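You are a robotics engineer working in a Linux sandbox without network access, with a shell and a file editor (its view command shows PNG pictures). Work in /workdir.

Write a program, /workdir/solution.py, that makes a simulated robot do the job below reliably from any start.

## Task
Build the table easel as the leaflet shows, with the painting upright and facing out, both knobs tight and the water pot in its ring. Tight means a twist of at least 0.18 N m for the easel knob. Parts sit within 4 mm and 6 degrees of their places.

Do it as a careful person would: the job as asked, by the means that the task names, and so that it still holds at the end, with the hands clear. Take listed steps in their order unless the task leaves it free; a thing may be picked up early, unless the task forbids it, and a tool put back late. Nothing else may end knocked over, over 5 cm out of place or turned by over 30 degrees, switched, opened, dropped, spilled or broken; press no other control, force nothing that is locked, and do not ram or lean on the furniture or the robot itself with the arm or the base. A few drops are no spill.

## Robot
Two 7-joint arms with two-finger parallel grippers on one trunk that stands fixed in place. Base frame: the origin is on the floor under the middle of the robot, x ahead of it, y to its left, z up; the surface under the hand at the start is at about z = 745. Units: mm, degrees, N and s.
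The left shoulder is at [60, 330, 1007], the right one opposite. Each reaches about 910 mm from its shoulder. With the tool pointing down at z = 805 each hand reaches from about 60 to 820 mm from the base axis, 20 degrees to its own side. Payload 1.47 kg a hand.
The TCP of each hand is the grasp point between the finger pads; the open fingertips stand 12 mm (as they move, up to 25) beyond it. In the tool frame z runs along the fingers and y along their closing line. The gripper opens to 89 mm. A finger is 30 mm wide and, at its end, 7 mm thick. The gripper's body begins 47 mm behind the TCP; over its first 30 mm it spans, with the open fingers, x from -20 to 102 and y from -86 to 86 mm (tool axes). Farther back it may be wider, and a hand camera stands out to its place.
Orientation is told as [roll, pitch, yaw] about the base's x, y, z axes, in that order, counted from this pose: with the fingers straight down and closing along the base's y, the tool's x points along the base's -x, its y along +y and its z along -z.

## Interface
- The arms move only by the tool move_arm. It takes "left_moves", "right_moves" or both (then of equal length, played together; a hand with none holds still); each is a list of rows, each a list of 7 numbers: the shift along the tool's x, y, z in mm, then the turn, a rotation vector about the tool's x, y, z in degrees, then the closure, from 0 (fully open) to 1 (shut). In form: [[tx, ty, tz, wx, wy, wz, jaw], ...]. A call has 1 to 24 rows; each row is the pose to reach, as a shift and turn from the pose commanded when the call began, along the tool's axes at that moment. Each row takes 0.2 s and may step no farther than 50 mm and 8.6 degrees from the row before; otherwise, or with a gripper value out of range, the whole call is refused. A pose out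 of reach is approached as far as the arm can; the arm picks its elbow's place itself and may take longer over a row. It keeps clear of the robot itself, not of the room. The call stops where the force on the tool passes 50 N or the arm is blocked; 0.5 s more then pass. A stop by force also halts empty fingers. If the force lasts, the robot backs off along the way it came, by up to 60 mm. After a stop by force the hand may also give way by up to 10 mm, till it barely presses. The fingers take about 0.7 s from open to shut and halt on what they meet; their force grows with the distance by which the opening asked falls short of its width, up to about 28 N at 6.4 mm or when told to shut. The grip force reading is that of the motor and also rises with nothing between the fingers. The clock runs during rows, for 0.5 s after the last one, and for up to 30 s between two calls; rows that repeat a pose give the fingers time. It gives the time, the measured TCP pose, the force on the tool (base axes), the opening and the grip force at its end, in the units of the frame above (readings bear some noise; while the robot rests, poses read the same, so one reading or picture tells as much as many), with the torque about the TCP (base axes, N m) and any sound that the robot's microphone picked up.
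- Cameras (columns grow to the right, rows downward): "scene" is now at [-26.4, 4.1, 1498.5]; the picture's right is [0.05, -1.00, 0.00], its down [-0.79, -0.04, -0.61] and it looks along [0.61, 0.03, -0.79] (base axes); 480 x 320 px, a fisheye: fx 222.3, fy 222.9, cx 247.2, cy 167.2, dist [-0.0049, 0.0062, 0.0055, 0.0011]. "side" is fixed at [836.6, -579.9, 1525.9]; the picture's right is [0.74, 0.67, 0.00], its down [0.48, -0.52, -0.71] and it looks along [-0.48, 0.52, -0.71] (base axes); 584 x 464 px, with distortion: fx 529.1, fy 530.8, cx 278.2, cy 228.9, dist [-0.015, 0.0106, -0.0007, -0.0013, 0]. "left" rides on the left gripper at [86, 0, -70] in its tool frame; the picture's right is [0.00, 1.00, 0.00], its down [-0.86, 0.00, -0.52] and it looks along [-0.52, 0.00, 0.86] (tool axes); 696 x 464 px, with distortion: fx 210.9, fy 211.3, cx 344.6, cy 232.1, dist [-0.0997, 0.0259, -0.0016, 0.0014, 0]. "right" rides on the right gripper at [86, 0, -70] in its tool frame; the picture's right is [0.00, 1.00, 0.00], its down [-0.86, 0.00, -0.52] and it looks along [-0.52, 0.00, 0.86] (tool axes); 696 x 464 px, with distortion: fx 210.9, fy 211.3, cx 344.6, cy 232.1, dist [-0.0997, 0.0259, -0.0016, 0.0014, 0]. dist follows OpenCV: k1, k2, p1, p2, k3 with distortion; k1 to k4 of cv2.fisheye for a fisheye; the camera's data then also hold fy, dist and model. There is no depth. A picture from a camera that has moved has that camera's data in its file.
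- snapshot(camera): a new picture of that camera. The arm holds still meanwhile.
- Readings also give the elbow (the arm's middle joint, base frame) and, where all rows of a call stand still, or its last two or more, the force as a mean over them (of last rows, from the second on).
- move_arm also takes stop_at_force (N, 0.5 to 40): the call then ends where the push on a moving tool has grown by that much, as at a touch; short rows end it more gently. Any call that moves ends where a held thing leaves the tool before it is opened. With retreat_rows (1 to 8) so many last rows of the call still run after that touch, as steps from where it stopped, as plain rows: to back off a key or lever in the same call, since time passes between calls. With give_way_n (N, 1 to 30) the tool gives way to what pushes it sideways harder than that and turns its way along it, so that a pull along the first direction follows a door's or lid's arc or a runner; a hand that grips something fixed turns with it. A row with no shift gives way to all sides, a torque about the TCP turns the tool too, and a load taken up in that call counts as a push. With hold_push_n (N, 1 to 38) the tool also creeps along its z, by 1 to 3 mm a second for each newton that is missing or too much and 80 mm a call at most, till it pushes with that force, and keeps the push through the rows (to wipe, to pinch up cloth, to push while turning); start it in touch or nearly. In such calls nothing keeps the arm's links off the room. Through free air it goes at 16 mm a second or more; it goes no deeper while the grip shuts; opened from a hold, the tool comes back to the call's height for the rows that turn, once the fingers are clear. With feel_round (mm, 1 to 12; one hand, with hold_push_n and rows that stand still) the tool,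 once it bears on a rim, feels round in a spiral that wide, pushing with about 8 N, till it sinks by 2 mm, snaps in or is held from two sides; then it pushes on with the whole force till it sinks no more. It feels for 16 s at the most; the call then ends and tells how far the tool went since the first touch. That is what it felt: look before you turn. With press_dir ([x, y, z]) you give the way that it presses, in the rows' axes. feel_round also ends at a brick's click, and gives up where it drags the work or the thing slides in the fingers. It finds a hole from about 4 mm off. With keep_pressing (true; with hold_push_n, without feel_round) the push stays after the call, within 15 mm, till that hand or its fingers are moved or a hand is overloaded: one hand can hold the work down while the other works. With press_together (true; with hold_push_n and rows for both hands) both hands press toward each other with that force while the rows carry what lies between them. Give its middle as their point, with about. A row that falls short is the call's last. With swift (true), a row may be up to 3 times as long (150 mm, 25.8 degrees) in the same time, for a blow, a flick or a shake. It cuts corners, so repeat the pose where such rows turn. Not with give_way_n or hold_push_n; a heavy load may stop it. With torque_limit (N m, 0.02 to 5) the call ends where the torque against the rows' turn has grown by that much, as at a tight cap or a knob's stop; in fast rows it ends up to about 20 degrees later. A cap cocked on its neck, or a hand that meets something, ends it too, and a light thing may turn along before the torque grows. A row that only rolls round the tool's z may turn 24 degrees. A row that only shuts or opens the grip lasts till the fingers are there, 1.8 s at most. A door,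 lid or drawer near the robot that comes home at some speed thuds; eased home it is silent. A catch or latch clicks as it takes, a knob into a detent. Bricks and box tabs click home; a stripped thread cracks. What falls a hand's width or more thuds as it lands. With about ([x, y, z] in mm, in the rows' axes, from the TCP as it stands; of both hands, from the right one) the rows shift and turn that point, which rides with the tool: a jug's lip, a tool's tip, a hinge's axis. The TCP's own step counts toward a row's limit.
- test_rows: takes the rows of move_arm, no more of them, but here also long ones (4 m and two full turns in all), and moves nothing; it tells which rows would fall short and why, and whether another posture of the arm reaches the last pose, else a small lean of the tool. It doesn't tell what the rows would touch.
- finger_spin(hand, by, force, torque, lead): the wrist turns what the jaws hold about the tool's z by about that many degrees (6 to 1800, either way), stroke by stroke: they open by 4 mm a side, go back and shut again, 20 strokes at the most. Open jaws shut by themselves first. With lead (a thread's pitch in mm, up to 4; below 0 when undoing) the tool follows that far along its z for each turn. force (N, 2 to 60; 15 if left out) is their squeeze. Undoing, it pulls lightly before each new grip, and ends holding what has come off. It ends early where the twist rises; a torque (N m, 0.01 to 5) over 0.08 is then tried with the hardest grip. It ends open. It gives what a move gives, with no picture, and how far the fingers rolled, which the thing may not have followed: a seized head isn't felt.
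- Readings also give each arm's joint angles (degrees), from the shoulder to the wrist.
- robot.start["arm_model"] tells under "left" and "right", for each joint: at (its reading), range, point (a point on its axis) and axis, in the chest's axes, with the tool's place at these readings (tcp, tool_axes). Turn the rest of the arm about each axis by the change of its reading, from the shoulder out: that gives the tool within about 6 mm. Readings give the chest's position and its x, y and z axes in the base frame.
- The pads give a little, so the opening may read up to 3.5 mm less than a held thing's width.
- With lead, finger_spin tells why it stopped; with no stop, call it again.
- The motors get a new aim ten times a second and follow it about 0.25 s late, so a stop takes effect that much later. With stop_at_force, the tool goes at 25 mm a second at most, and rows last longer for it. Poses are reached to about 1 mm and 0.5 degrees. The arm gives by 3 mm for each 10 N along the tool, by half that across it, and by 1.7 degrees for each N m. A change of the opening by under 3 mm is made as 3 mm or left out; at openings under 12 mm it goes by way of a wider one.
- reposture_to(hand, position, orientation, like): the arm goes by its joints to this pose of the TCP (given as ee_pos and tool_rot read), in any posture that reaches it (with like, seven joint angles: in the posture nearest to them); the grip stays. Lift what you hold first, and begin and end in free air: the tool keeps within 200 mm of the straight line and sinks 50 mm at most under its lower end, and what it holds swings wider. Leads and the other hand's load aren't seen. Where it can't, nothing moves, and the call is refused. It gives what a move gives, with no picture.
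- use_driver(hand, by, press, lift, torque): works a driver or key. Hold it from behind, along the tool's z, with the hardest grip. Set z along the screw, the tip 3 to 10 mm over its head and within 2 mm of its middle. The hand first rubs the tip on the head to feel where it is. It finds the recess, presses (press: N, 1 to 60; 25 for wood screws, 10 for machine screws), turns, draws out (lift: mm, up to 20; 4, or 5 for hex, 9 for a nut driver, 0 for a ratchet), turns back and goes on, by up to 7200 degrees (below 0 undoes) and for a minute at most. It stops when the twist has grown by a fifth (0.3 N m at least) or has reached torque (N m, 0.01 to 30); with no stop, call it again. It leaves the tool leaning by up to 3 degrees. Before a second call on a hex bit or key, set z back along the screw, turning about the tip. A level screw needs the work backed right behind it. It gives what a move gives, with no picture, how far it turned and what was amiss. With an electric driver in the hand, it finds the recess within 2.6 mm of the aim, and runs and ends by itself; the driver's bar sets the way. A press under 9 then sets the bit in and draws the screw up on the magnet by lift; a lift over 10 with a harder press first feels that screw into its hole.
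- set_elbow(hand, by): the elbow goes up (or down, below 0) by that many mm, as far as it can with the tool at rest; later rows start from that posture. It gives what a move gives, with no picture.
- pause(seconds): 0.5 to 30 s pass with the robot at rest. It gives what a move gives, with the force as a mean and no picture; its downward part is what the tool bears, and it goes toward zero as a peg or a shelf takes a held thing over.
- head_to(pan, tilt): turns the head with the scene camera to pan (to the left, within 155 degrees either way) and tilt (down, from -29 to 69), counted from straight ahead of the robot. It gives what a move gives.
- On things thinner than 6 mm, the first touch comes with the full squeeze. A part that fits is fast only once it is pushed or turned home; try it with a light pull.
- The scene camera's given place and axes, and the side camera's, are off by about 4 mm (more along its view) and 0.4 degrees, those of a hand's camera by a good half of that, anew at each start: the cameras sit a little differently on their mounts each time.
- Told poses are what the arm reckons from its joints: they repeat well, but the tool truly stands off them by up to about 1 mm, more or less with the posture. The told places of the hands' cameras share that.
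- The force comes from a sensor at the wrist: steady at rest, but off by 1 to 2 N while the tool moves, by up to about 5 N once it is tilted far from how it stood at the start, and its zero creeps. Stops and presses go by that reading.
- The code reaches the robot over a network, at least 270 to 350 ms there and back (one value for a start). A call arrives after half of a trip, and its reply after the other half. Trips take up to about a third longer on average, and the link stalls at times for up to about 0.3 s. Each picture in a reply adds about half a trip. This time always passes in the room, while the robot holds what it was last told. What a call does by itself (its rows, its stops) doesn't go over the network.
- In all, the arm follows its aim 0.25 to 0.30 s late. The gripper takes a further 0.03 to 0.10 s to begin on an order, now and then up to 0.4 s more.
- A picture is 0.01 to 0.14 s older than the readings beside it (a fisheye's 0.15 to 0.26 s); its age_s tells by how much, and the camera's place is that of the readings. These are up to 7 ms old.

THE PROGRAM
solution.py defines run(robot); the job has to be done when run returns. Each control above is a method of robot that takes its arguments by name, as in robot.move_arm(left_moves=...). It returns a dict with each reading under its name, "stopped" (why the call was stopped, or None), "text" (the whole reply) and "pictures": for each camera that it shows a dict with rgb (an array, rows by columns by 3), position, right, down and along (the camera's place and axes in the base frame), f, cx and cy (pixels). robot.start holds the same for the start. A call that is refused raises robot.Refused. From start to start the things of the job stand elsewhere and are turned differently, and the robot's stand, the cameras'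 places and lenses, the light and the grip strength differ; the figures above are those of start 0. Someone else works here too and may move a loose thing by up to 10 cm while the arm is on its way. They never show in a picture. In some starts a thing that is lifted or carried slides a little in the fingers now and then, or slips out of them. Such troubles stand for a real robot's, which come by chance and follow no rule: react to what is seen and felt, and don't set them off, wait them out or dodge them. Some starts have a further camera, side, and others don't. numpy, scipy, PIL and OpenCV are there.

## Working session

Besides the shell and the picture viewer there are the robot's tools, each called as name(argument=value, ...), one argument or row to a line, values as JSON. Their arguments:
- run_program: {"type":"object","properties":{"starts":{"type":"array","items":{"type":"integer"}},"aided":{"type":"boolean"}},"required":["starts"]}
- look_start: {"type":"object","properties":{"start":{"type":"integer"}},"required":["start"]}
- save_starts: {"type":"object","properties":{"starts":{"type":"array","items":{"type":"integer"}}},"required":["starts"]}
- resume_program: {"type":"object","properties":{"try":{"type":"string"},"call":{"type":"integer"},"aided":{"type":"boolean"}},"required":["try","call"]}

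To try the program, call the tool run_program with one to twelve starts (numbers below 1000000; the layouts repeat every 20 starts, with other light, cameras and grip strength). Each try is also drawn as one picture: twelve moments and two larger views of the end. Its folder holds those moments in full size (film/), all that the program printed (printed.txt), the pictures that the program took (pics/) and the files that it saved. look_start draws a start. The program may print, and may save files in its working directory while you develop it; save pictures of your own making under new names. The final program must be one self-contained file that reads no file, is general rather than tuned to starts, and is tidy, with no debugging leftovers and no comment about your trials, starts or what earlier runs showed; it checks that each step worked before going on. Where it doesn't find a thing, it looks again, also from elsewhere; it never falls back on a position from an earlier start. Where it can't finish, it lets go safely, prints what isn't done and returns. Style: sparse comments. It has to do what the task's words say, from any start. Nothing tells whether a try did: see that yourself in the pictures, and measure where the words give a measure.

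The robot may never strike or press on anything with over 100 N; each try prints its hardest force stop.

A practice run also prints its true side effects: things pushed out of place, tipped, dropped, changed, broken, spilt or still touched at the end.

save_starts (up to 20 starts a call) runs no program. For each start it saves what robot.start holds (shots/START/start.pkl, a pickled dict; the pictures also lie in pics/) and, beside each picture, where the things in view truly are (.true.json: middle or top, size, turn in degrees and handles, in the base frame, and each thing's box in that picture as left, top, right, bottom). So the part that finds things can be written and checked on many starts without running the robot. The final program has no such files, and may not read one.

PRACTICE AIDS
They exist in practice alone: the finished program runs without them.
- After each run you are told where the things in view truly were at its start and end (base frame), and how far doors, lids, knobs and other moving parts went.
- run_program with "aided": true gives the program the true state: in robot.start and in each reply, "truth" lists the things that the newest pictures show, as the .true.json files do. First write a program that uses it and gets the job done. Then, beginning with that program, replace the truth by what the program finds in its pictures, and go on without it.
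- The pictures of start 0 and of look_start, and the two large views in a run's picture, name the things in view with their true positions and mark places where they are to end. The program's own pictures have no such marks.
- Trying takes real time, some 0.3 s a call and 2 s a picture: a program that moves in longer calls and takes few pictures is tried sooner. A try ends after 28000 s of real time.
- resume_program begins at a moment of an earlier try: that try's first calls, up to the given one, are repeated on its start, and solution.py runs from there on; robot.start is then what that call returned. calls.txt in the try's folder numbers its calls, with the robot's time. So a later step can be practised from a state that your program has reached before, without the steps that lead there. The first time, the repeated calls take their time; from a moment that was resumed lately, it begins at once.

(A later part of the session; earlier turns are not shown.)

```bash
cd /workdir; ls; ls dev dev/src; wc -l dev/src/*; cat dev/src/f_arm.py
```

```text
__pycache__
dev
lg
pics
runs
shots
solution.py
start0
tr.py
dev:
c_parts_old.py
dv.py
e1.py
e2.py
e3.py
e4.py
e5.py
e6.py
e7.py
e8.py
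ed.py
ex.py
final_v1.py
kb.py
kn.py
lib0.py
m1.txt
m2.txt
meas.py
mk.sh
mock.py
mock2.py
mock3.py
p1.py
rp.py
rs.py
src
st.py
t.py
t1.py
t10.py
t11.py
t12.py
t13.py
t14.py
t15.py
t16.py
t17.py
t18.py
t19.py
t2.py
t20.py
t21.py
t22.py
t23.py
t24.py
t25.py
t26.py
t27.py
t28.py
t29.py
t3.py
t30.py
t31.py
t32.py
t33.py
t34.py
t35.py
t36.py
t37.py
t38.py
t4.py
t5.py
t6.py
t7.py
t8.py
t9.py
trace.py
viz.py
x1.py

dev/src:
a_geometry.py
b_shapes.py
c_views.py
d_parts.py
e_search.py
f_arm.py
g_bench.py
h_handling.py
i_steps.py
  129 dev/src/a_geometry.py
  156 dev/src/b_shapes.py
  199 dev/src/c_views.py
   96 dev/src/d_parts.py
  268 dev/src/e_search.py
  214 dev/src/f_arm.py
  292 dev/src/g_bench.py
  252 dev/src/h_handling.py
  288 dev/src/i_steps.py
 1894 total


# ---------------------------------------------------------------- the arms

OPEN, UPPER_ARM, FOREARM, WRIST_OFFSET, HAND_LENGTH = 88.8, 297.7, 351.2, 76.0, 247.0
SLIDING = slack([3, 0.3, 3], [0.3, 2, 0.3])
IDLE_HAND = Obstacle([box(-60, 120, -80, 80, -300, 25)])
SHOULDER = Obstacle([box(-100, 100, -70, 70, -260, 110), box(-70, 70, -100, 100, -260, 110)])


class Mishap(Exception):
    """A step went wrong and may be tried again."""


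class Defeat(Exception):
    """A step can't be done."""


def reach_of_tips(width):
    return np.sqrt(55 ** 2 - (width / 2 - 8.9) ** 2) - 30


def hand_shape(width):
    """What the hand hides from its camera."""
    tip, half = reach_of_tips(width), width / 2
    return Obstacle([box(-16, 16, s * half, s * (half + 14), tip - 40, tip) for s in SIDES]
                    + [box(-14, 14, s * 0.85 * half, s * (half + 46), -70, tip - 38) for s in SIDES]
                    + [box(-20, 32, -54, 54, -150, -42)])


def hand_balls(width):
    """Balls (x, y, z, radius) that cover the gripper, its camera and the wrist."""
    tip, half = reach_of_tips(width), width / 2
    side = np.array([(x, half + 3.5, tip - 3.5, 3.5) for x in (-12, -4, 4, 12)]
                    + [(x, half + 6.5, tip - z, 7) for x in (-8.5, 0, 8.5) for z in (14, 24, 34)]
                    + [(0, half + 11, tip - 46, 15), (0, half + 26, tip - 61, 17), (5, 29, -70, 27), (0, 18, -110, 38)])
    return np.r_[side, side * [1, -1, 1, 1], [(5, 0, -70, 27), (-39, 0, -91, 24), (92, 0, -79, 26), (60, 0, -105, 22),
                                              (0, 0, -150, 45), (0, 0, -195, 55), (0, 0, -250, 58)]]


def load_balls(kind, hold):
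    cells = apply(hold, lattice([kind.bounds], 16))
    return np.c_[cells, np.full(len(cells), 9.0)]


class Arm:
    """aim is the commanded pose, load the thing in the fingers and hold its pose in the tool's axes."""

    def __init__(self, robot, hand):
        self.robot, self.hand, self.reply = robot, hand, robot.start
        model = robot.start["arm_model"][hand]
        self.shoulder = robot.start["chest position"] + np.array(model["point"][0]) @ robot.start["chest axes"]
        self.side, self.sense = np.sign(self.shoulder[1]), np.sign(np.dot(model["axis"][6], model["tool_axes"][2]))
        self.mount, self.aim, self.opening = [np.eye(4)], self.pose, OPEN
        self.aside = tool_pose([250, self.side * 530, TABLE + 315], 180)
        self.load = self.hold = self.sighting = self.clearness = None

    def read(self, name):
        return np.array(self.reply[f"{self.hand}_{name}"], float)

    @property
    def pose(self):
        roll, pitch, yaw = self.read("tool_rot")
        return flat(self.read("ee_pos"), yaw) @ turn(EY, pitch) @ turn(EX, roll) @ DOWN

    @property
    def roll(self):
        return self.sense * self.read("joint angles")[6]

    @property
    def wound_up(self):
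        """Whether the elbow has swung so far that the first joint is near its end."""
        return abs(self.read("joint angles")[0]) > 140

    def bearing(self, point):
        return heading(point - self.shoulder)

    def posture(self, poses):
        """With the elbow up: points on the forearm, the last joint's roll, and how near the arm is to its limits."""
        x, z = poses[:, :3, 0], poses[:, :3, 2]
        flange = poses[:, :3, 3] - HAND_LENGTH * z - self.shoulder
        forearm = unit(flange * [1, 1, 0])
        for _ in range(4):
            out = across(forearm, z)
            wrist = flange - WRIST_OFFSET * out
            span, line = length(wrist), unit(wrist)
            up = across(EZ, line)
            dip = np.arccos(np.clip((FOREARM ** 2 + span ** 2 - UPPER_ARM ** 2) / (2 * FOREARM * span), -1, 1))[:, None]
            forearm = np.cos(dip + 0.22) * line - np.sin(dip + 0.22) * up
        to_elbow = FOREARM * (np.sin(dip) * up - np.cos(dip) * line)
        links = self.shoulder + wrist[:, None] + np.linspace(0, 0.6, 4)[:, None] * to_elbow[:, None]
        roll = np.degrees(np.arctan2(dot(np.cross(out, x), z), dot(out, x)))
        limits = np.c_[ramp(span, 585, 644), ramp(span, 230, 100), ramp(dot(forearm, z), 0.85, 0.99),
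                       ramp(dot(across(z, forearm), across(up, forearm)), -0.4, 0.3), ramp(np.abs(roll), 110, 160)]
        return links, roll, limits

    def call(self, control, **arguments):
        try:
            self.reply = control(**arguments)
        except self.robot.Refused as refusal:
            raise Mishap(f"a move of the {self.hand} arm was refused") from refusal

    def raise_elbow(self):
        if abs(self.read("joint angles")[2]) > 20:
            with contextlib.suppress(Mishap):
                self.call(self.robot.set_elbow, hand=self.hand, by=300)

    def play(self, poses, **limits):
        """Runs through the poses, a row each. Tells whether it was stopped on the way."""
        for first in range(0, len(poses), 24):
            start, batch = self.aim, poses[first:first + 24]
            steps = [inverse(start) @ pose for pose in batch]
            rows = np.array([[*step[:3, 3], *turn_vector(step), 1 - self.opening / OPEN] for step in steps])
            self.call(self.robot.move_arm, **{self.hand + "_moves": rows.tolist()}, **limits)
            self.aim, stopped = batch[-1], self.reply["stopped"]
            if stopped and "row's line" in stopped:
                way = (self.aim - start)[:3, 3]
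                self.aim = blend(start, self.aim, (self.pose - start)[:3, 3] @ way / (way @ way + 1e-6))
            if distance(self.aim, self.pose) > 6 or angle_between(self.aim, self.pose) > 4:
                self.aim, stopped = self.pose, True
            elif stopped and "row's line" not in stopped:
                self.aim = self.pose
            if self.load:
                self.check_grip()
            if stopped:
                return True
        return False

    def check_grip(self):
        """An upright that slides down in the fingers may be caught by its stud."""
        if "left the tool" in str(self.reply["stopped"]):
            self.call(self.robot.pause, seconds=0.5)
        load, width = self.load, self.read("width")
        if width < 3:
            self.load, pose = None, self.pose @ self.hold
            load.pose, load.fallen = raised(pose, TABLE + 8 - load.kind.lowest(pose)), True
            raise Mishap(f"the {load.kind.name} slipped out of the fingers")
        drop = 221 - apply(inverse(self.hold), reach_of_tips(width) * EZ)[2]
        if load.kind is UPRIGHT and width < 12 and drop > 20:
            self.hold, self.sighting = self.hold @ shift(z=-drop), self.sighting @ shift(z=-drop)
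            raise Mishap("the upright has slid in the fingers")

    def go(self, *goals, step=40.0, **limits):
        poses = [self.aim]
        for goal in goals:
            start = poses[-1]
            count = int(max(distance(start, goal) / step, angle_between(start, goal) / 8)) + 1
            poses += [blend(start, goal, (i + 1) / count) for i in range(count)]
        return self.play(poses[1:], **limits)

    def put(self, *goals, **limits):
        """Takes the load through these poses."""
        return self.go(*[goal @ inverse(self.hold) for goal in goals], **limits)

    def feel(self, goal, force=2.5, step=2.0):
        """Takes the load toward the goal till it touches. Tells how far above the goal it ends."""
        self.put(goal, step=step, stop_at_force=force)
        return (self.pose @ self.hold - goal)[2, 3]

    def spin(self, by, step, sink=0.0, **limits):
        """Sinks along the tool's z, then rolls round it."""
        start = self.aim @ shift(z=sink)
        return self.play([start @ turn(EZ, angle) for angle in np.linspace(0, by, int(abs(by) / step) + 2)], **limits)

    def grip(self, opening):
        if opening and self.load:
            self.load.pose, self.load = self.pose @ self.hold, None
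        self.opening = min(opening, OPEN)
        self.play([self.aim])

    def let_go(self, opening, *retreat):
        self.grip(opening)
        self.go(*retreat, step=20)

    def take(self, thing, hold, others):
        """Notes where the thing shows in the fingers before it is lifted. Tells how clearly."""
        view = self.look()
        others = others + [view.blockers.pop()[:2]]
        pose = fit(thing.kind, self.pose @ hold, [view], SLIDING, (5, 3, 1.5), others)
        self.load, self.hold, self.sighting = thing, hold, inverse(view.pose) @ pose
        self.clearness = agreement(thing.kind, pose, [view], others)[0]
        return self.clearness

    def look(self, reply=None):
        view = View((reply or self.robot.snapshot(camera=self.hand))["pictures"][self.hand], self.mount)
        hand = hand_shape(self.read("width")), self.pose
        if self.load:
            self.follow_load(view, [hand])
            view.blockers.append((self.load.kind, self.load.pose, 2.5))
        view.blockers.append((*hand, 2.5))
        return view

    def follow_load(self, view, hand):
        """If the load no longer shows where it did when it was taken, finds how it has slid in the fingers."""
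        kind, before, tool = self.load.kind, view.pose @ self.sighting, self.pose

        def share(pose):
            return agreement(kind, pose, [view], hand)[0]

        def slide(drop, pivot):
            return about(tool[:3, 3], turn(tool[:3, 1], pivot)) @ shift(z=-drop)

        near, far = (0.82, (0, 6, 12), (0,), 1, 0.8), (0.5, range(0, 60, 7), (0, -6, 6, -12, 12, -20, 20), 2, 0.6)
        for doubt, drops, pivots, freedom, enough in (near, far):
            if share(before) < doubt * self.clearness:
                starts = [fit(kind, slide(drop, pivot) @ before, [view], 1.7 * SLIDING, (12, 7), hand)
                          for drop in drops for pivot in pivots]
                slid = best_fit(kind, [before] + starts, [view], hand, freedom * SLIDING).pose
                if share(slid) > max(enough * self.clearness, share(before) + 0.1):
                    drop = (apply(before, kind.middle) - apply(slid, kind.middle))[2]
                    change = slide(drop, 0) if kind.radius < SMALL else slid @ inverse(before)
                    self.hold, self.sighting = inverse(tool) @ change @ tool @ self.hold, inverse(view.pose) @ slid
                    break
        self.load.pose = tool @ self.hold
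```

```bash
cd /workdir; cat dev/src/g_bench.py
```

```text
# ---------------------------------------------------------------- the table and the ways across it

KIT = {BASE: 1, UPRIGHT: 2, PAINTING: 1, LEDGE: 1, CLAMP: 1, RAIL: 1, POT: 1, RISER: 2, KNOB: 2}
LEAST_MERIT = {PAINTING: 0.16, POT: 0.26, UPRIGHT: 0.33, BASE: 0.35, RAIL: 0.38}
AREA, OVERHEAD, STUD_TIP = ((150, -620), (860, 580)), TABLE + 300, 243.5
STATIONS = {"left": ((390, 330), (520, 370), (580, 60), (320, 110)),
            "right": ((300, -340), (600, -350), (540, -130), (360, -70))}
UNSEEN = Obstacle([box(190, 1100, -900, 900, 0, 265)])


class Bench:
    """What is known of the things on the table: parts of the kit, boards, and fixtures to keep clear of."""

    def __init__(self, robot):
        self.arms = [Arm(robot, hand) for hand in HANDS]
        self.first_views = [arm.look(robot.start) for arm in self.arms]
        self.parts, self.boards, self.fixtures = [], [], [Thing(UNSEEN, shift(z=TABLE))]
        self.spots, self.refuted = [], []
        self.station_shifts, self.chance, self.wary_drives = itertools.cycle((0, 45, -45)), np.random.default_rng(0), 0

    def loose(self, kind):
        return [part for part in self.parts if part.kind is kind and part.seat is None]

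    def built_in(self, *kinds):
        return [part for part in self.parts if part.seat is not None and part.kind in (kinds or KIT)]

    def standing(self, *besides):
        return [part for part in self.parts if part not in besides and all(part is not arm.load for arm in self.arms)]

    @property
    def base(self):
        if not self.loose(BASE):
            raise Mishap("the base is not to be seen")
        return self.loose(BASE)[0]

    def move_base(self, pose):
        self.base.pose = pose
        for part in self.built_in():
            part.pose = pose @ part.seat

    def gaps(self, arm, poses, balls, ignored=None):
        """For each pose, how far each ball of the hand and forearm is from anything else; and the balls' radii."""
        links = arm.posture(poses)[0]
        centres = np.concatenate([balls[:, :3] @ poses[:, :3, :3].mT + poses[:, None, :3, 3], links], 1).reshape(-1, 3)
        sizes = np.r_[balls[:, 3], np.full(links.shape[1], 55.0)]
        radii = np.tile(sizes, len(poses))
        gaps = np.minimum(centres[:, 2] - radii - TABLE - 18 * (radii > 20), 50)
        idle = self.arms[arm is self.arms[0]]
        others = [Thing(IDLE_HAND, idle.aside), Thing(SHOULDER, shift(*idle.shoulder))]
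        for thing in self.standing(ignored) + self.boards + self.fixtures + others:
            local = apply(inverse(thing.pose), centres)
            near = gap_to(thing.kind.bounds[None], local) - radii < gaps
            gaps[near] = np.minimum(gaps[near], gap_to(thing.kind.hull, local[near]) - radii[near])
        return gaps.reshape(len(poses), -1), sizes

    def awkwardness(self, arm, poses, balls, ignored=None):
        """For each pose, 0 where it is easy, a few where it is tight, and over 100 where it can't be taken."""
        listed = np.reshape(poses, (-1, 4, 4))
        limits, (gaps, radii) = arm.posture(listed)[2], self.gaps(arm, listed, balls, ignored)
        tight = ramp(gaps, 2 + 0.8 * radii, -2).max(1)
        cost = (2 * (limits ** 2).sum(1) + 5 * tight ** 2 + 8 * ramp(gaps.min(1), 1, -2)
                + 100 * (np.maximum(limits.max(1), tight) >= 1))
        return cost.reshape(np.shape(poses)[:-2])

    @staticmethod
    def cover(arm):
        if arm.load:
            return np.r_[hand_balls(arm.read("width")), load_balls(arm.load.kind, arm.hold)]
        return hand_balls(arm.opening)

    def routes(self, arm, goal):
        """Ways to the goal, short and low ones first. The hand turns the way that its last joint allows."""
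        def counts(way):
            legs = np.diff(way, axis=0)
            return np.ceil(np.maximum(length(legs[:, :3]) / 35, length(legs[:, 3:]) / 6.5) - 0.01).astype(int)

        def effort(way):
            if arm.load:
                return counts(way) @ ((way[1:, 2] + way[:-1, 2]) / 2 - TABLE) ** 2
            return length(np.diff(way[:, :3], axis=0)).sum()

        start, end = (np.r_[pose[:3, 3], lean_and_yaw(pose)] for pose in (arm.aim, goal))
        spin = arm.roll - arm.posture(goal[None])[1][0] + arm.bearing(end[:3]) - arm.bearing(start[:3])
        end[6] = start[6] + spin + wrap(end[6] - start[6] - spin)
        straight, low = np.array([start, start, (start + end) / 2, end, end]), max(start[2], end[2])
        heights = [low] + [z for z in TABLE + np.arange(120, 420, 35) if z > low + 10]
        plain, detours = [straight], np.r_[circle(90, 0, 6), circle(190, 0, 6)]
        for z, detour in itertools.product(heights, [np.zeros(3), *detours]):
            plain.append(straight.copy())
            plain[-1][1:4, 2] = z
            plain[-1][2, :3] += detour
        for detour, share in itertools.product(detours, (0.4, 1) if arm.load and end[2] > start[2] + 60 else ()):
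            plain.append(np.array([start, start, end, end, end]))
            plain[-1][3, :3] += detour
            plain[-1][2, :3] = start[:3] + share * (plain[-1][3] - start)[:3] * [1, 1, 0]
        winding = np.tile(straight, (400, 1, 1))
        winding[:, 1:4, :2] += self.chance.normal(0, [[45], [130], [45]], (400, 3, 2)) * np.linspace([[0.8]], 3, 400)
        winding[:, 1:4, 2] += self.chance.uniform(0, [200, 280, 200], (400, 3))
        winding[:, 1:4, 3:6] *= self.chance.uniform(-0.5, 1, (400, 3, 1))
        for way in sorted(plain, key=effort) + list(winding):
            rows = [row for a, b, count in zip(way, way[1:], counts(way)) for row in np.linspace(a, b, count + 1)[1:]]
            yield np.array([placed(turn(row[3:6]) @ turn(EZ, row[6]) @ DOWN, row[:3]) for row in rows[:-1] + [end]])

    def route(self, arm, goal):
        balls, best, best_margin = self.cover(arm), None, -99
        ends = np.array([arm.aim, goal])
        at_ends = self.gaps(arm, ends, balls)[0].min(1)
        for poses in self.routes(arm, goal):
            if arm.posture(poses)[2][:, :2].max() < 1:
                gaps = self.gaps(arm, poses, balls)[0].min(1)
                wanted = (at_ends - 2 + 0.15 * length(poses[:, None, :3, 3] - ends[:, :3, 3])).min(1)
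                margin = (gaps - np.minimum(wanted, 18)).min()
                if margin >= 0:
                    return poses
                if margin > best_margin and (gaps > np.minimum(wanted, 4)).all():
                    best, best_margin = poses, margin
        if best is None:
            self.sidestep(arm)
            raise Mishap(f"there is no free way for the {arm.hand} hand")
        return best

    def sidestep(self, arm):
        """Feels its way to an easier pose nearby."""
        steps = self.chance.normal([0, 0, 30], [40, 40, 15], (12, 3))
        ways = np.array([[shift(*share * step) @ arm.aim for share in (0.4, 0.7, 1)] for step in steps])
        arm.go(ways[self.awkwardness(arm, ways, self.cover(arm)).sum(1).argmin(), -1], step=5, stop_at_force=4)

    def drive(self, arm, goal):
        """Takes the hand to the goal. For a while after a bump it goes slowly and by feel."""
        for last in (False, False, True):
            self.wary_drives -= 1
            stopped = arm.play(self.route(arm, goal), **{"stop_at_force": 6} if self.wary_drives > 0 else {})
            if not stopped:
                break
            if length(arm.read("wrist_force")) > 9 or "force" in str(arm.reply["stopped"]):
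                self.wary_drives = 6
                arm.go(raised(arm.aim, 40), step=5, stop_at_force=8)
                self.sidestep(arm)
                arm.look()
                raise Mishap(f"the {arm.hand} hand met something on its way")
            self.sidestep(arm)
            if last:
                raise Mishap(f"the {arm.hand} hand is held up on its way")
        astray = distance(arm.aim, arm.pose) > 1.5 or angle_between(arm.aim, arm.pose) > 0.8
        arm.aim = blend(arm.aim, arm.pose, 1 if astray else 0.25)

    def park(self, arm):
        if distance(arm.aim, arm.aside) > 10:
            self.drive(arm, arm.aside)
            arm.raise_elbow()

    def travel(self, arm, goal):
        self.park(self.arms[arm is self.arms[0]])
        for _ in range(2):
            if arm.wound_up:
                self.park(arm)
            self.drive(arm, goal)
            if not arm.wound_up:
                break

    def look_from(self, arm, poses, count):
        """Views from the first of the poses that can be taken, if need be from higher up."""
        choices = np.array([[raised(pose, height) for height in (0, 30, 70, 120, 170)] for pose in poses])
        costs = self.awkwardness(arm, choices, self.cover(arm)) + (1.2 if arm.load else 0.4) * np.arange(5)
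        views = []
        for i in np.argsort(np.maximum(costs.min(1), 2), kind="stable")[:count]:
            if costs[i].min() < 100:
                self.travel(arm, choices[i, costs[i].argmin()])
                if not arm.opening and not arm.load:
                    arm.grip(OPEN)
                views.append(arm.look())
        return views or [arm.look()]

    def overview(self):
        """Views of the whole table, each time from other places."""
        views, offset = [], next(self.station_shifts)
        for arm in self.arms:
            stations = [tool_pose([x - offset, y + arm.side * offset, OVERHEAD], 180) for x, y in STATIONS[arm.hand]]
            views += self.look_from(arm, stations, len(stations))
        return views

    def take_stock(self, chart, kinds, fallen=False):
        """Finds what is missing of these kinds. What a close look has refuted counts for less."""
        for kind in kinds:
            self.parts = [part for part in self.parts if part.merit or part not in self.loose(kind)]
            missing = KIT[kind] - sum(part.kind is kind for part in self.parts)
            refuted = [thing for thing in self.refuted if thing.kind is kind]
            found = chart.find(kind, missing + len(refuted), self.parts, fallen) if missing else []
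            self.parts += sorted(found, key=lambda thing: -thing.merit * (1.5 + has_room(thing, refuted)))[:missing]

    def find_tall_parts(self, chart):
        """Starts the stock afresh with the base, the uprights in their holder and the painting in its slot."""
        self.parts = self.loose(BASE)
        self.take_stock(chart, [BASE])
        for rack in chart.find(RACK, 1, self.parts):
            self.parts += [Thing(UPRIGHT, rack.pose @ shift(*place), rack.merit) for place in IN_RACK]
            self.parts.append(Thing(HOLDER, rack.pose))
        self.take_stock(chart, (UPRIGHT, PAINTING))
        self.parts += [Thing(SLOT, painting.pose) for painting in self.loose(PAINTING)]

    def survey(self):
        for arm in self.arms:
            self.park(arm)
        views = self.overview()
        self.parts = []
        self.find_tall_parts(Chart(views, *AREA))
        self.fixtures = find_leaflet(self.first_views + views)
        for arm in reversed(self.arms):
            self.calibrate(arm)
        chart = Chart(views, *AREA)
        self.boards = [Thing(BOARD, flat([*board.middle[:2], TABLE], yaw_of(board.pose)))
                       for board in chart.find(BOARD, 2, [])]
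        self.find_tall_parts(chart)
        self.take_stock(chart, KIT)
        self.fixtures += chart.cloth()
        self.spots = [spot for spot in chart.bare_spots()
                      if all(gap_to(BOARD.hull, apply(inverse(board.pose), [spot])) > 45 for board in self.boards)]
        self.spots += [apply(board.pose, [x, y, 8])
                       for board in self.boards for x in range(-80, 81, 40) for y in (-62, 62)]
        return True

    def calibrate(self, arm):
        """Finds how the camera sits on its mount, from views of the base all round."""
        base, stations = self.base, []
        for roll, pitch in ((0, -12), (120, 0), (55, 18), (-55, 18), (-120, 0)):
            yaw = arm.bearing(base.middle) + 180 + roll
            stations.append(tool_pose(base.middle, yaw, pitch) @ shift(0, 0, -150))
        views = self.look_from(arm, stations, len(stations))
        marks = lattice([BASE.bounds], 80)

        def misses(change, seen):
            found = [apply(view.told @ twist(change[:6]) @ pose, marks) for view, pose in zip(views, seen)]
            expected = apply(base.pose @ twist(change[6:]), marks)
            return np.r_[np.ravel(found - expected) / 0.5, change[:6] / slack(2.5, 0.3)]

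        for _ in range(2):
            seen = [inverse(view.pose) @ fit(BASE, base.pose, [view]) for view in views]
            change = least_squares(misses, np.zeros(12), loss="soft_l1", x_scale="jac", args=(seen,)).x
            arm.mount[0], pose = twist(change[:6]), base.pose @ twist(change[6:])
            base.pose = flat(pose[:3, 3], yaw_of(pose))

    def locate(self, arm, thing, yaw):
        """Looks closely for the thing round about its last place. Gives the views."""
        kind, middle = thing.kind, thing.middle
        above = [tool_pose(middle + 165 * EZ, way) for way in (yaw, arm.bearing(middle) + 180)]
        offsets = (0, 50), (-30, -50), (60, 0), (-70, 0), (50, 90), (50, -90), (-70, 90), (-70, -90)
        offsets = apply(turn(EZ, 50 * max(thing.tries - 1, 0)), np.c_[offsets, np.zeros(8)])
        views = self.look_from(arm, [pose @ shift(*offset) for pose in above for offset in offsets], 2 + thing.fallen)
        known = self.standing(thing) if kind is not BASE else self.standing(thing, *self.built_in())
        best, least, reach = polish(thing, views, outlines(known)), LEAST_MERIT.get(kind, 0.44), 150 + kind.radius
        best.merit *= has_room(best, [other for other in known if other.kind is kind])
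        for fallen, enough in ((False, 1 if kind.fold == ROUND else SURE), (True, least + 0.05 + 0.2 * thing.fallen)):
            if best.merit < enough:
                chart = Chart(views, middle[:2] - reach, middle[:2] + reach)
                chart.top[:] = 1
                found = [polish(other, views, outlines(known)) for other in chart.find(kind, 1, known, fallen)]
                best = max([best] + [other for other in found if has_room(other, known)], key=lambda other: other.merit)
        thing.merit = best.merit * (best.merit > least)
        if not thing.merit:
            self.refuted.append(Thing(kind, thing.pose))
            raise Mishap(f"the {kind.name} is no longer where it was")
        thing.pose = best.pose
        return views

    def check_base(self, arm, views):
        """Brings the base's pose up to date. Tells whether it still stood where it was."""
        base, others = self.base, outlines(self.standing(self.base))
        pose = fit(BASE, base.pose, views, slack([5, 5, 2], [0.05, 0.05, 3]), others=others)
        share, shown = agreement(BASE, pose, views, others)
        last_share, last_shown = agreement(BASE, pose, views[-1:], others)
        stayed = (share > 0.3 or shown < 20) and (last_share > 0.25 or last_shown < 30)
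        if stayed:
            base.pose = blend(base.pose, raised(pose, (base.pose - pose)[2, 3]), ramp(shown, 30, 120))
        else:
            self.locate(arm, base, lean_and_yaw(arm.aim)[3])
        self.move_base(base.pose)
        return stayed

    def check_studs(self, views):
        """The uprights have play in their sockets: finds how they lean."""
        for upright in self.built_in(UPRIGHT):
            foot, others = upright.seat[:3, 3], outlines(self.standing(upright))
            offsets = sorted(lattice([square(0, 0, 13, 0, 0)], 0.52), key=length)
            if agreement(STUD, upright.pose, views, others)[1] < 20:
                continue
            pose = sweep(STUD, [self.base.pose @ shift(*foot + offset) for offset in offsets], views, others)
            pose = fit(STUD, pose, views, slack([1, 1, 0.3], [0.01, 0.01, 2]), (1.5, 1.5), others)
            tip = apply(inverse(self.base.pose) @ pose, [0, 0, 237.5])
            upright.seat = placed(aligning(EZ, unit(tip - foot)), foot)
        self.move_base(self.base.pose)
```

```bash
cd /workdir; cat dev/src/h_handling.py
```

```text
# ---------------------------------------------------------------- picking up and setting down

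Grasp = collections.namedtuple("Grasp", "pose width opening cost leeway", defaults=[0])


def grasps(width, places, pitches, margins=(20, 11)):
    """Grasps across a part's y. A place is x, y and the height down to which the fingers reach."""
    found = []
    for (i, (x, y, z)), pitch, yaw, (j, margin) in itertools.product(enumerate(places), pitches, (0, 180),
                                                                     enumerate(margins)):
        height = z + 15 * (np.cos(np.radians(pitch)) + abs(np.sin(np.radians(pitch))))
        pose = tool_pose([x, y, height], yaw, pitch) @ shift(z=15 - reach_of_tips(width))
        found.append(Grasp(pose, width, width + margin, 1.2 * i + 0.8 * j + abs(pitch) / 25))
    return found


def rolling_grasps(kind, quarters):
    width = np.ptp(kind.bounds[:, 1])
    return [Grasp(tool_pose(kind.middle, 0, 90 * quarters + pitch) @ shift(z=5 - reach_of_tips(width)),
                  width, width + margin, abs(pitch) / 25 + (margin < 20))
            for pitch in (0, -15, 15) for margin in (20, 11)]


def side_grasps(width, heights):
    """Grasps for a post that lies on the table."""
    return [Grasp(tool_pose([0, 0, z], 0, pitch) @ turn(EZ, yaw) @ shift(z=beyond - reach_of_tips(width)),
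                  width, width + 20, 4.0)
            for z in heights for pitch, beyond in ((50, -5), (65, -1), (80, 3)) for yaw in (0, 180)]


def lying(kind, face, lean=(0, 0, 0)):
    rest = turn(lean) @ FACES[face]
    return shift(*-apply(rest, kind.middle)[:2], -kind.lowest(rest)) @ rest


def best_face(kind, tool, width):
    """The least that is left to do once the hand has set the thing down, and on which face that is."""
    balls, choices = hand_balls(width), []
    for face, rolls in enumerate((1, 0, 9, 0, 0, 0) if kind is UPRIGHT else (0, 1, 2, 1, 2, 2)):
        pose = lying(kind, face) @ tool
        too_low = (apply(pose, balls[:, :3])[:, 2] < balls[:, 3] + np.where(balls[:, 3] > 20, 22, -4)).any()
        choices.append((20 * too_low + (1 if kind.radius < SMALL else rolls) + (1 + pose[2, 2]) / 4, face))
    return min(choices)


@functools.cache
def spare_grasps(kind, face, lean=(0, 0, 0)):
    """Grasps all over a thing that lies on that face, to shift it or to turn it over."""
    found, cells = [], lattice(kind.hull, 2)
    for yaw in range(0, 360, 90):
        frame = turn(EZ, yaw) @ lying(kind, face, lean)
        points = apply(frame, cells)
        low, high = points.min(0) - 1, points.max(0) + 1
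        places = [*lattice([box(low[0], high[0], 0, 0, 0, high[2])], 27)] + [high[2] * EZ] * bool(kind.radius < SMALL)
        for place, pitch in itertools.product(places if high[1] - low[1] < 68 else [], range(-75, 76, 15)):
            beyond = min(7, (place[2] - 1.5 - 15 * abs(np.sin(np.radians(pitch)))) / np.cos(np.radians(pitch)))
            tips = tool_pose(place, 0, pitch) @ shift(z=beyond)
            x, y, z = apply(inverse(tips), points).T
            held = y[(np.abs(x) < 14) & (np.abs(z + 16) < 15)]
            if beyond < -3 or not len(held) or np.ptp(held) < 7:
                continue
            width, area = np.ptp(held) + 2, 2 * min((held < held.min() + 3.9).sum(), (held > held.max() - 3.9).sum())
            tool = inverse(frame) @ tips @ shift(0, (held.min() + held.max()) / 2, -reach_of_tips(width))
            balls = hand_balls(width + 20)
            if area > 60 and (gap_to(kind.hull, apply(tool, balls[:, :3])) > balls[:, 3] + 3).all():
                cost = (8 * best_face(kind, tool, width)[0] + length(place - (low + high) / 2) / 25 + abs(pitch) / 40
                        + 400 / area)
                found += [Grasp(tool, width, width + margin, cost + extra) for margin, extra in ((20, 0), (10, 1))]
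    return sorted(found, key=lambda grasp: grasp.cost)


def rescue_grasps(kind, face, up):
    """Sets of grasps, each more far-fetched than the last. With leeway, the fingers make their own room."""
    small, lean = kind.radius < SMALL, tuple(turn_vector(aligning(apply(FACES[face], up), EZ)))
    special = rolling_grasps(kind, face) if face and small else BY_THE_WALL if kind is RISER else []
    yield special + spare_grasps(kind, face)
    for way in [lean, *circle(18, 0, 4 * small)]:
        yield spare_grasps(kind, face, tuple(way))
    for leeway in (16, 30):
        yield [grasp._replace(leeway=leeway) for grasp in spare_grasps(kind, face, lean)]


FACES = [turn(EY, -90 * quarters) for quarters in range(4)] + [turn(EX, 90), turn(EX, -90)]
PITCHES = (0, -12, 12, -25, 25)
BY_THE_WALL = [grasp._replace(pose=about((0, 12, 19), turn(EX, roll)) @ grasp.pose, cost=grasp.cost + abs(roll) / 4)
               for grasp in grasps(8, [(0, 12, 16)], (38, -38, 52, -52), (7,)) for roll in (0, -16, 16)]
GRASPS = {UPRIGHT: grasps(15, [(0, 0, 180)], PITCHES, (26,)) + side_grasps(15, (150, 110, 185)),
          RISER: grasps(32, [(0, 0, 5), (0, 0, 12), (9, 0, 5)], PITCHES),
          LEDGE: grasps(56, [(0, -10, 4), (0, -10, 10)], PITCHES),
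          PAINTING: grasps(13, [(0, 0, 86)], PITCHES, (26,)),
          CLAMP: grasps(26, [(0, 0, 20)], PITCHES),
          RAIL: grasps(24, [(0, 0, -3), (0, 0, 2)], PITCHES),
          KNOB: grasps(28, [(0, 0, 6), (0, 0, 11)], (0,)),
          POT: grasps(34, [(0, 0, 18)], (0, -15, 15, -25, 25, 35))}


class Handler(Bench):
    def pick_costs(self, arm, thing, grasp):
        """How awkward the grasp is for each of the thing's like turns."""
        tools = [thing.pose @ alike @ grasp.pose for alike in thing.kind.alike]
        ways = [[tool @ shift(z=-back) for back in (0, 12, 30, 65)] + [raised(tool, 45)] for tool in tools]
        lean, opening = np.array([1 + tool[2, 2] for tool in tools]), max(grasp.opening - grasp.leeway, 0)
        balls = np.unique(np.r_[hand_balls(opening), hand_balls(min(opening, grasp.width))], axis=0)
        failures = np.array([sum(angle_between(tool, other) < 20 for other in thing.failed_grasps) for tool in tools])
        return self.awkwardness(arm, ways, balls, thing).max(1) + 4 * lean + 2 * failures ** 4

    def place_costs(self, arm, thing, grasp, step):
        """For each of the thing's like turns, how awkward the step is, and how far above its seat the hand ends."""
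        way = np.array([self.base.pose @ shift(*offset) @ step.seat for offset in step.way])
        tools = way @ np.array(thing.kind.alike)[:, None] @ grasp.pose
        costs = np.maximum.accumulate(self.awkwardness(arm, tools, hand_balls(grasp.width + 12), thing), axis=1)
        costs = costs + np.where(step.way[:, 2] > step.slide, 1000, 0.025 * step.way[:, 2])
        return costs.min(1), step.way[costs.argmin(1), 2]

    def choose(self, thing, choices, step=None):
        """The easiest way to take the thing: its cost, the arm, the grasp and the thing's like turn."""
        best = np.inf, self.arms[0], GRASPS[thing.kind][0], np.eye(4)
        for grasp, arm in itertools.product(sorted(choices, key=lambda grasp: grasp.cost), self.arms):
            if grasp.cost < best[0]:
                costs = self.pick_costs(arm, thing, grasp) + grasp.cost + ramp(arm.side * thing.middle[1], 0, -200)
                if step and costs.min() < min(best[0], 100):
                    costs = costs + self.place_costs(arm, thing, grasp, step)[0].min()
                if costs.min() < best[0]:
                    best = costs.min(), arm, grasp, thing.kind.alike[costs.argmin()]
        return best

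    def plan(self, thing, step):
        """How to take the thing, and whether that lets the step follow at once."""
        kind = thing.kind
        if kind in (RISER, RAIL) and tilt_of(thing.pose) > 120:
            thing.pose = thing.pose @ about(kind.middle, turn(EX, 180))
        thing.pose = max(thing.pose @ kind.alike, key=lambda pose: pose[2, 0])
        face = int(np.argmax([turned[2, :3] @ thing.pose[2, :3] for turned in FACES]))
        direct = self.choose(thing, GRASPS[kind] if face == 0 or kind is UPRIGHT else [], step)
        tightness = self.pick_costs(direct[1], thing, direct[2]).min() + 50 * (len(thing.failed_grasps) >= 2)
        if direct[0] < 100 and tightness < 9:
            return *direct, True
        for choices in rescue_grasps(kind, face, thing.pose[2, :3]):
            spare = self.choose(thing, choices)
            if min(direct[0], spare[0]) < 100:
                break
        return (*direct, True) if direct[0] < 100 and tightness < spare[0] + 3 else (*spare, False)

    def inspect(self, thing, step):
        """Looks closely at the thing with the hand that is likely to take it."""
        for _ in range(2):
            middle, (_, arm, grasp, alike, _) = thing.middle, self.plan(thing, step)
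            views = self.locate(arm, thing, lean_and_yaw(thing.pose @ alike @ grasp.pose)[3])
            if length(thing.middle - middle) < 50:
                break
        return views

    def fetch(self, thing, step, views):
        """Picks the thing up for the step, or lays it where it can be picked up for it."""
        kind, others = thing.kind, outlines(self.standing(thing))
        cost, arm, grasp, alike, ready = self.plan(thing, step)
        if cost >= 100:
            raise Mishap(f"no hand can get at the {kind.name}")
        thing.pose, arm.opening = thing.pose @ alike, grasp.opening
        self.travel(arm, thing.pose @ grasp.pose @ shift(z=-65))
        views = views + [arm.look()]
        thing.pose = levelled(best_fit(kind, [thing.pose], views, others, slack(3, 3)), views, others).pose
        if likeness(kind, thing.pose, views[-1:], others)[0] < 0.4 * thing.merit:
            raise Mishap(f"the {kind.name} has moved")
        tool = thing.pose @ grasp.pose
        arm.go(tool @ shift(z=-55))
        arm.go(tool, step=5, stop_at_force=5)
        if distance(arm.pose, tool) < 4:
            arm.grip(0)
        held = abs(arm.read("width") + 0.5 - grasp.width) < (3.5 if ready else 7)
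        if held:
            stray = shift(*(inverse(tool) @ arm.pose)[:3, 3] * [1, 0, 1])
            clearness = arm.take(thing, inverse(grasp.pose @ stray), others)
            held = clearness > 0.6 * thing.merit or kind.radius < SMALL or thing.failed_grasps
        if not held:
            arm.let_go(grasp.opening, arm.aim @ shift(z=-65))
            thing.failed_grasps.append(tool)
            raise Mishap(f"the fingers missed the {kind.name}")
        thing.fallen, thing.failed_grasps = False, []
        self.lift(arm)
        if not ready:
            self.lay_ready(arm)

    def lift(self, arm):
        """Lifts the load clear of what is round it. If it slides instead, it is put back."""
        kind, start, hold, width = arm.load.kind, arm.aim, arm.hold, arm.read("width")
        slants = np.r_[[EZ], circle(0.6, 1)][:1 if kind in (UPRIGHT, PAINTING) else None]
        heights, lifts = np.arange(0, 250, 10), []
        for slant in slants:
            way = np.array([shift(*height * slant) @ start for height in heights])
            gaps = np.minimum(self.gaps(arm, way, self.cover(arm))[0].min(1), 6)
            end = np.argmax((heights > 30 + 0.4 * kind.radius) * (1 + (gaps > 0)))
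            narrowing = (np.maximum.accumulate(gaps) - gaps)[:end].max()
            lifts.append((narrowing + 6 * length(slant[:2]) + 20 * (arm.posture(way[:end])[2].max() >= 1), way[end]))
        arm.go(min(lifts, key=lambda lift: lift[0])[1], step=12)
        arm.look()
        if abs(arm.read("width") - width) > 3 or distance(hold, arm.hold) > 20:
            arm.go(start, step=3, stop_at_force=2.5)
            arm.load.fallen = True
            arm.let_go(width + 20, arm.aim @ shift(z=-50))
            raise Mishap(f"the {kind.name} slid in the fingers")

    def free_spot(self, arm, face, sweep):
        """A frame with room for the load on that face, for the hand in these poses and, if it can be, for a regrasp."""
        rest, cover, hand = lying(arm.load.kind, face), self.cover(arm), hand_balls(min(arm.read("width") + 30, OPEN))
        tool, regrasp = rest @ inverse(arm.hold), raised(rest @ spare_grasps(arm.load.kind, face)[0].pose, 6)
        best, least = None, 100
        for spot in self.spots:
            far = length(spot[:2] - [430, 0]) / 250 + length((spot - arm.load.middle)[:2]) / 400
            if far < least:
                frames = np.array([[flat(spot, yaw)] for yaw in range(0, 360, 30)])
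                costs = (self.awkwardness(arm, frames @ [raised(tool, 12), raised(tool, 50)], cover).max(1) + far
                         + self.awkwardness(arm, frames @ [raised(pose, 6) for pose in (tool, *sweep)], hand).max(1)
                         + np.min([self.awkwardness(any_arm, frames[:, 0] @ regrasp, hand) for any_arm in self.arms],
                                  axis=0, initial=6))
                if costs.min() < least:
                    best, least = frames[costs.argmin(), 0], costs.min()
        if best is None:
            raise Mishap(f"there is no room to lay the {arm.load.kind.name} down")
        return best

    def lay_ready(self, arm):
        """Lays the load on a free spot. A small thing that lies wrong is rolled upright between the fingertips."""
        thing, kind, width = arm.load, arm.load.kind, arm.read("width")
        face = best_face(kind, inverse(arm.hold), width)[1]
        rolls = face if kind.radius < SMALL and face < 3 and arm.hold[1, 1] > 0.9 else 0

        def arc(start, end, height):
            return [tool_pose(height * EZ, 0, pitch) @ shift(z=3 - reach_of_tips(width))
                    for pitch in np.linspace(start, end, int(abs(end - start) / 7.5) + 2)]

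        def height(face):
            return apply(lying(kind, face), kind.middle)[2]

        clear = max(16, height(0) + 1, height(1) + 1)
        spot = self.free_spot(arm, face, arc(-32, 58, clear)[::3] if rolls else ())
        rest = spot @ lying(kind, face)
        self.travel(arm, raised(rest, 50) @ inverse(arm.hold))
        arm.look()
        arm.feel(raised(rest, 25))
        arm.feel(raised(rest, -12))
        pitch = -np.degrees(np.arcsin(arm.aim[:3, 2] @ spot[:3, 0]))
        for left in range(rolls, 0, -1):
            arm.grip(width + 7)
            arm.go(*spot @ (arc(pitch, -32, clear + 1) + arc(-32, -32, height(left))))
            arm.grip(0)
            arm.go(*spot @ (arc(-32, 58, clear + 10) + arc(58, 58, clear)))
            pitch = 58
        arm.let_go(width + 14, raised(arm.aim @ shift(z=-40), 20))
        thing.pose = spot @ lying(kind, face - rolls)
```

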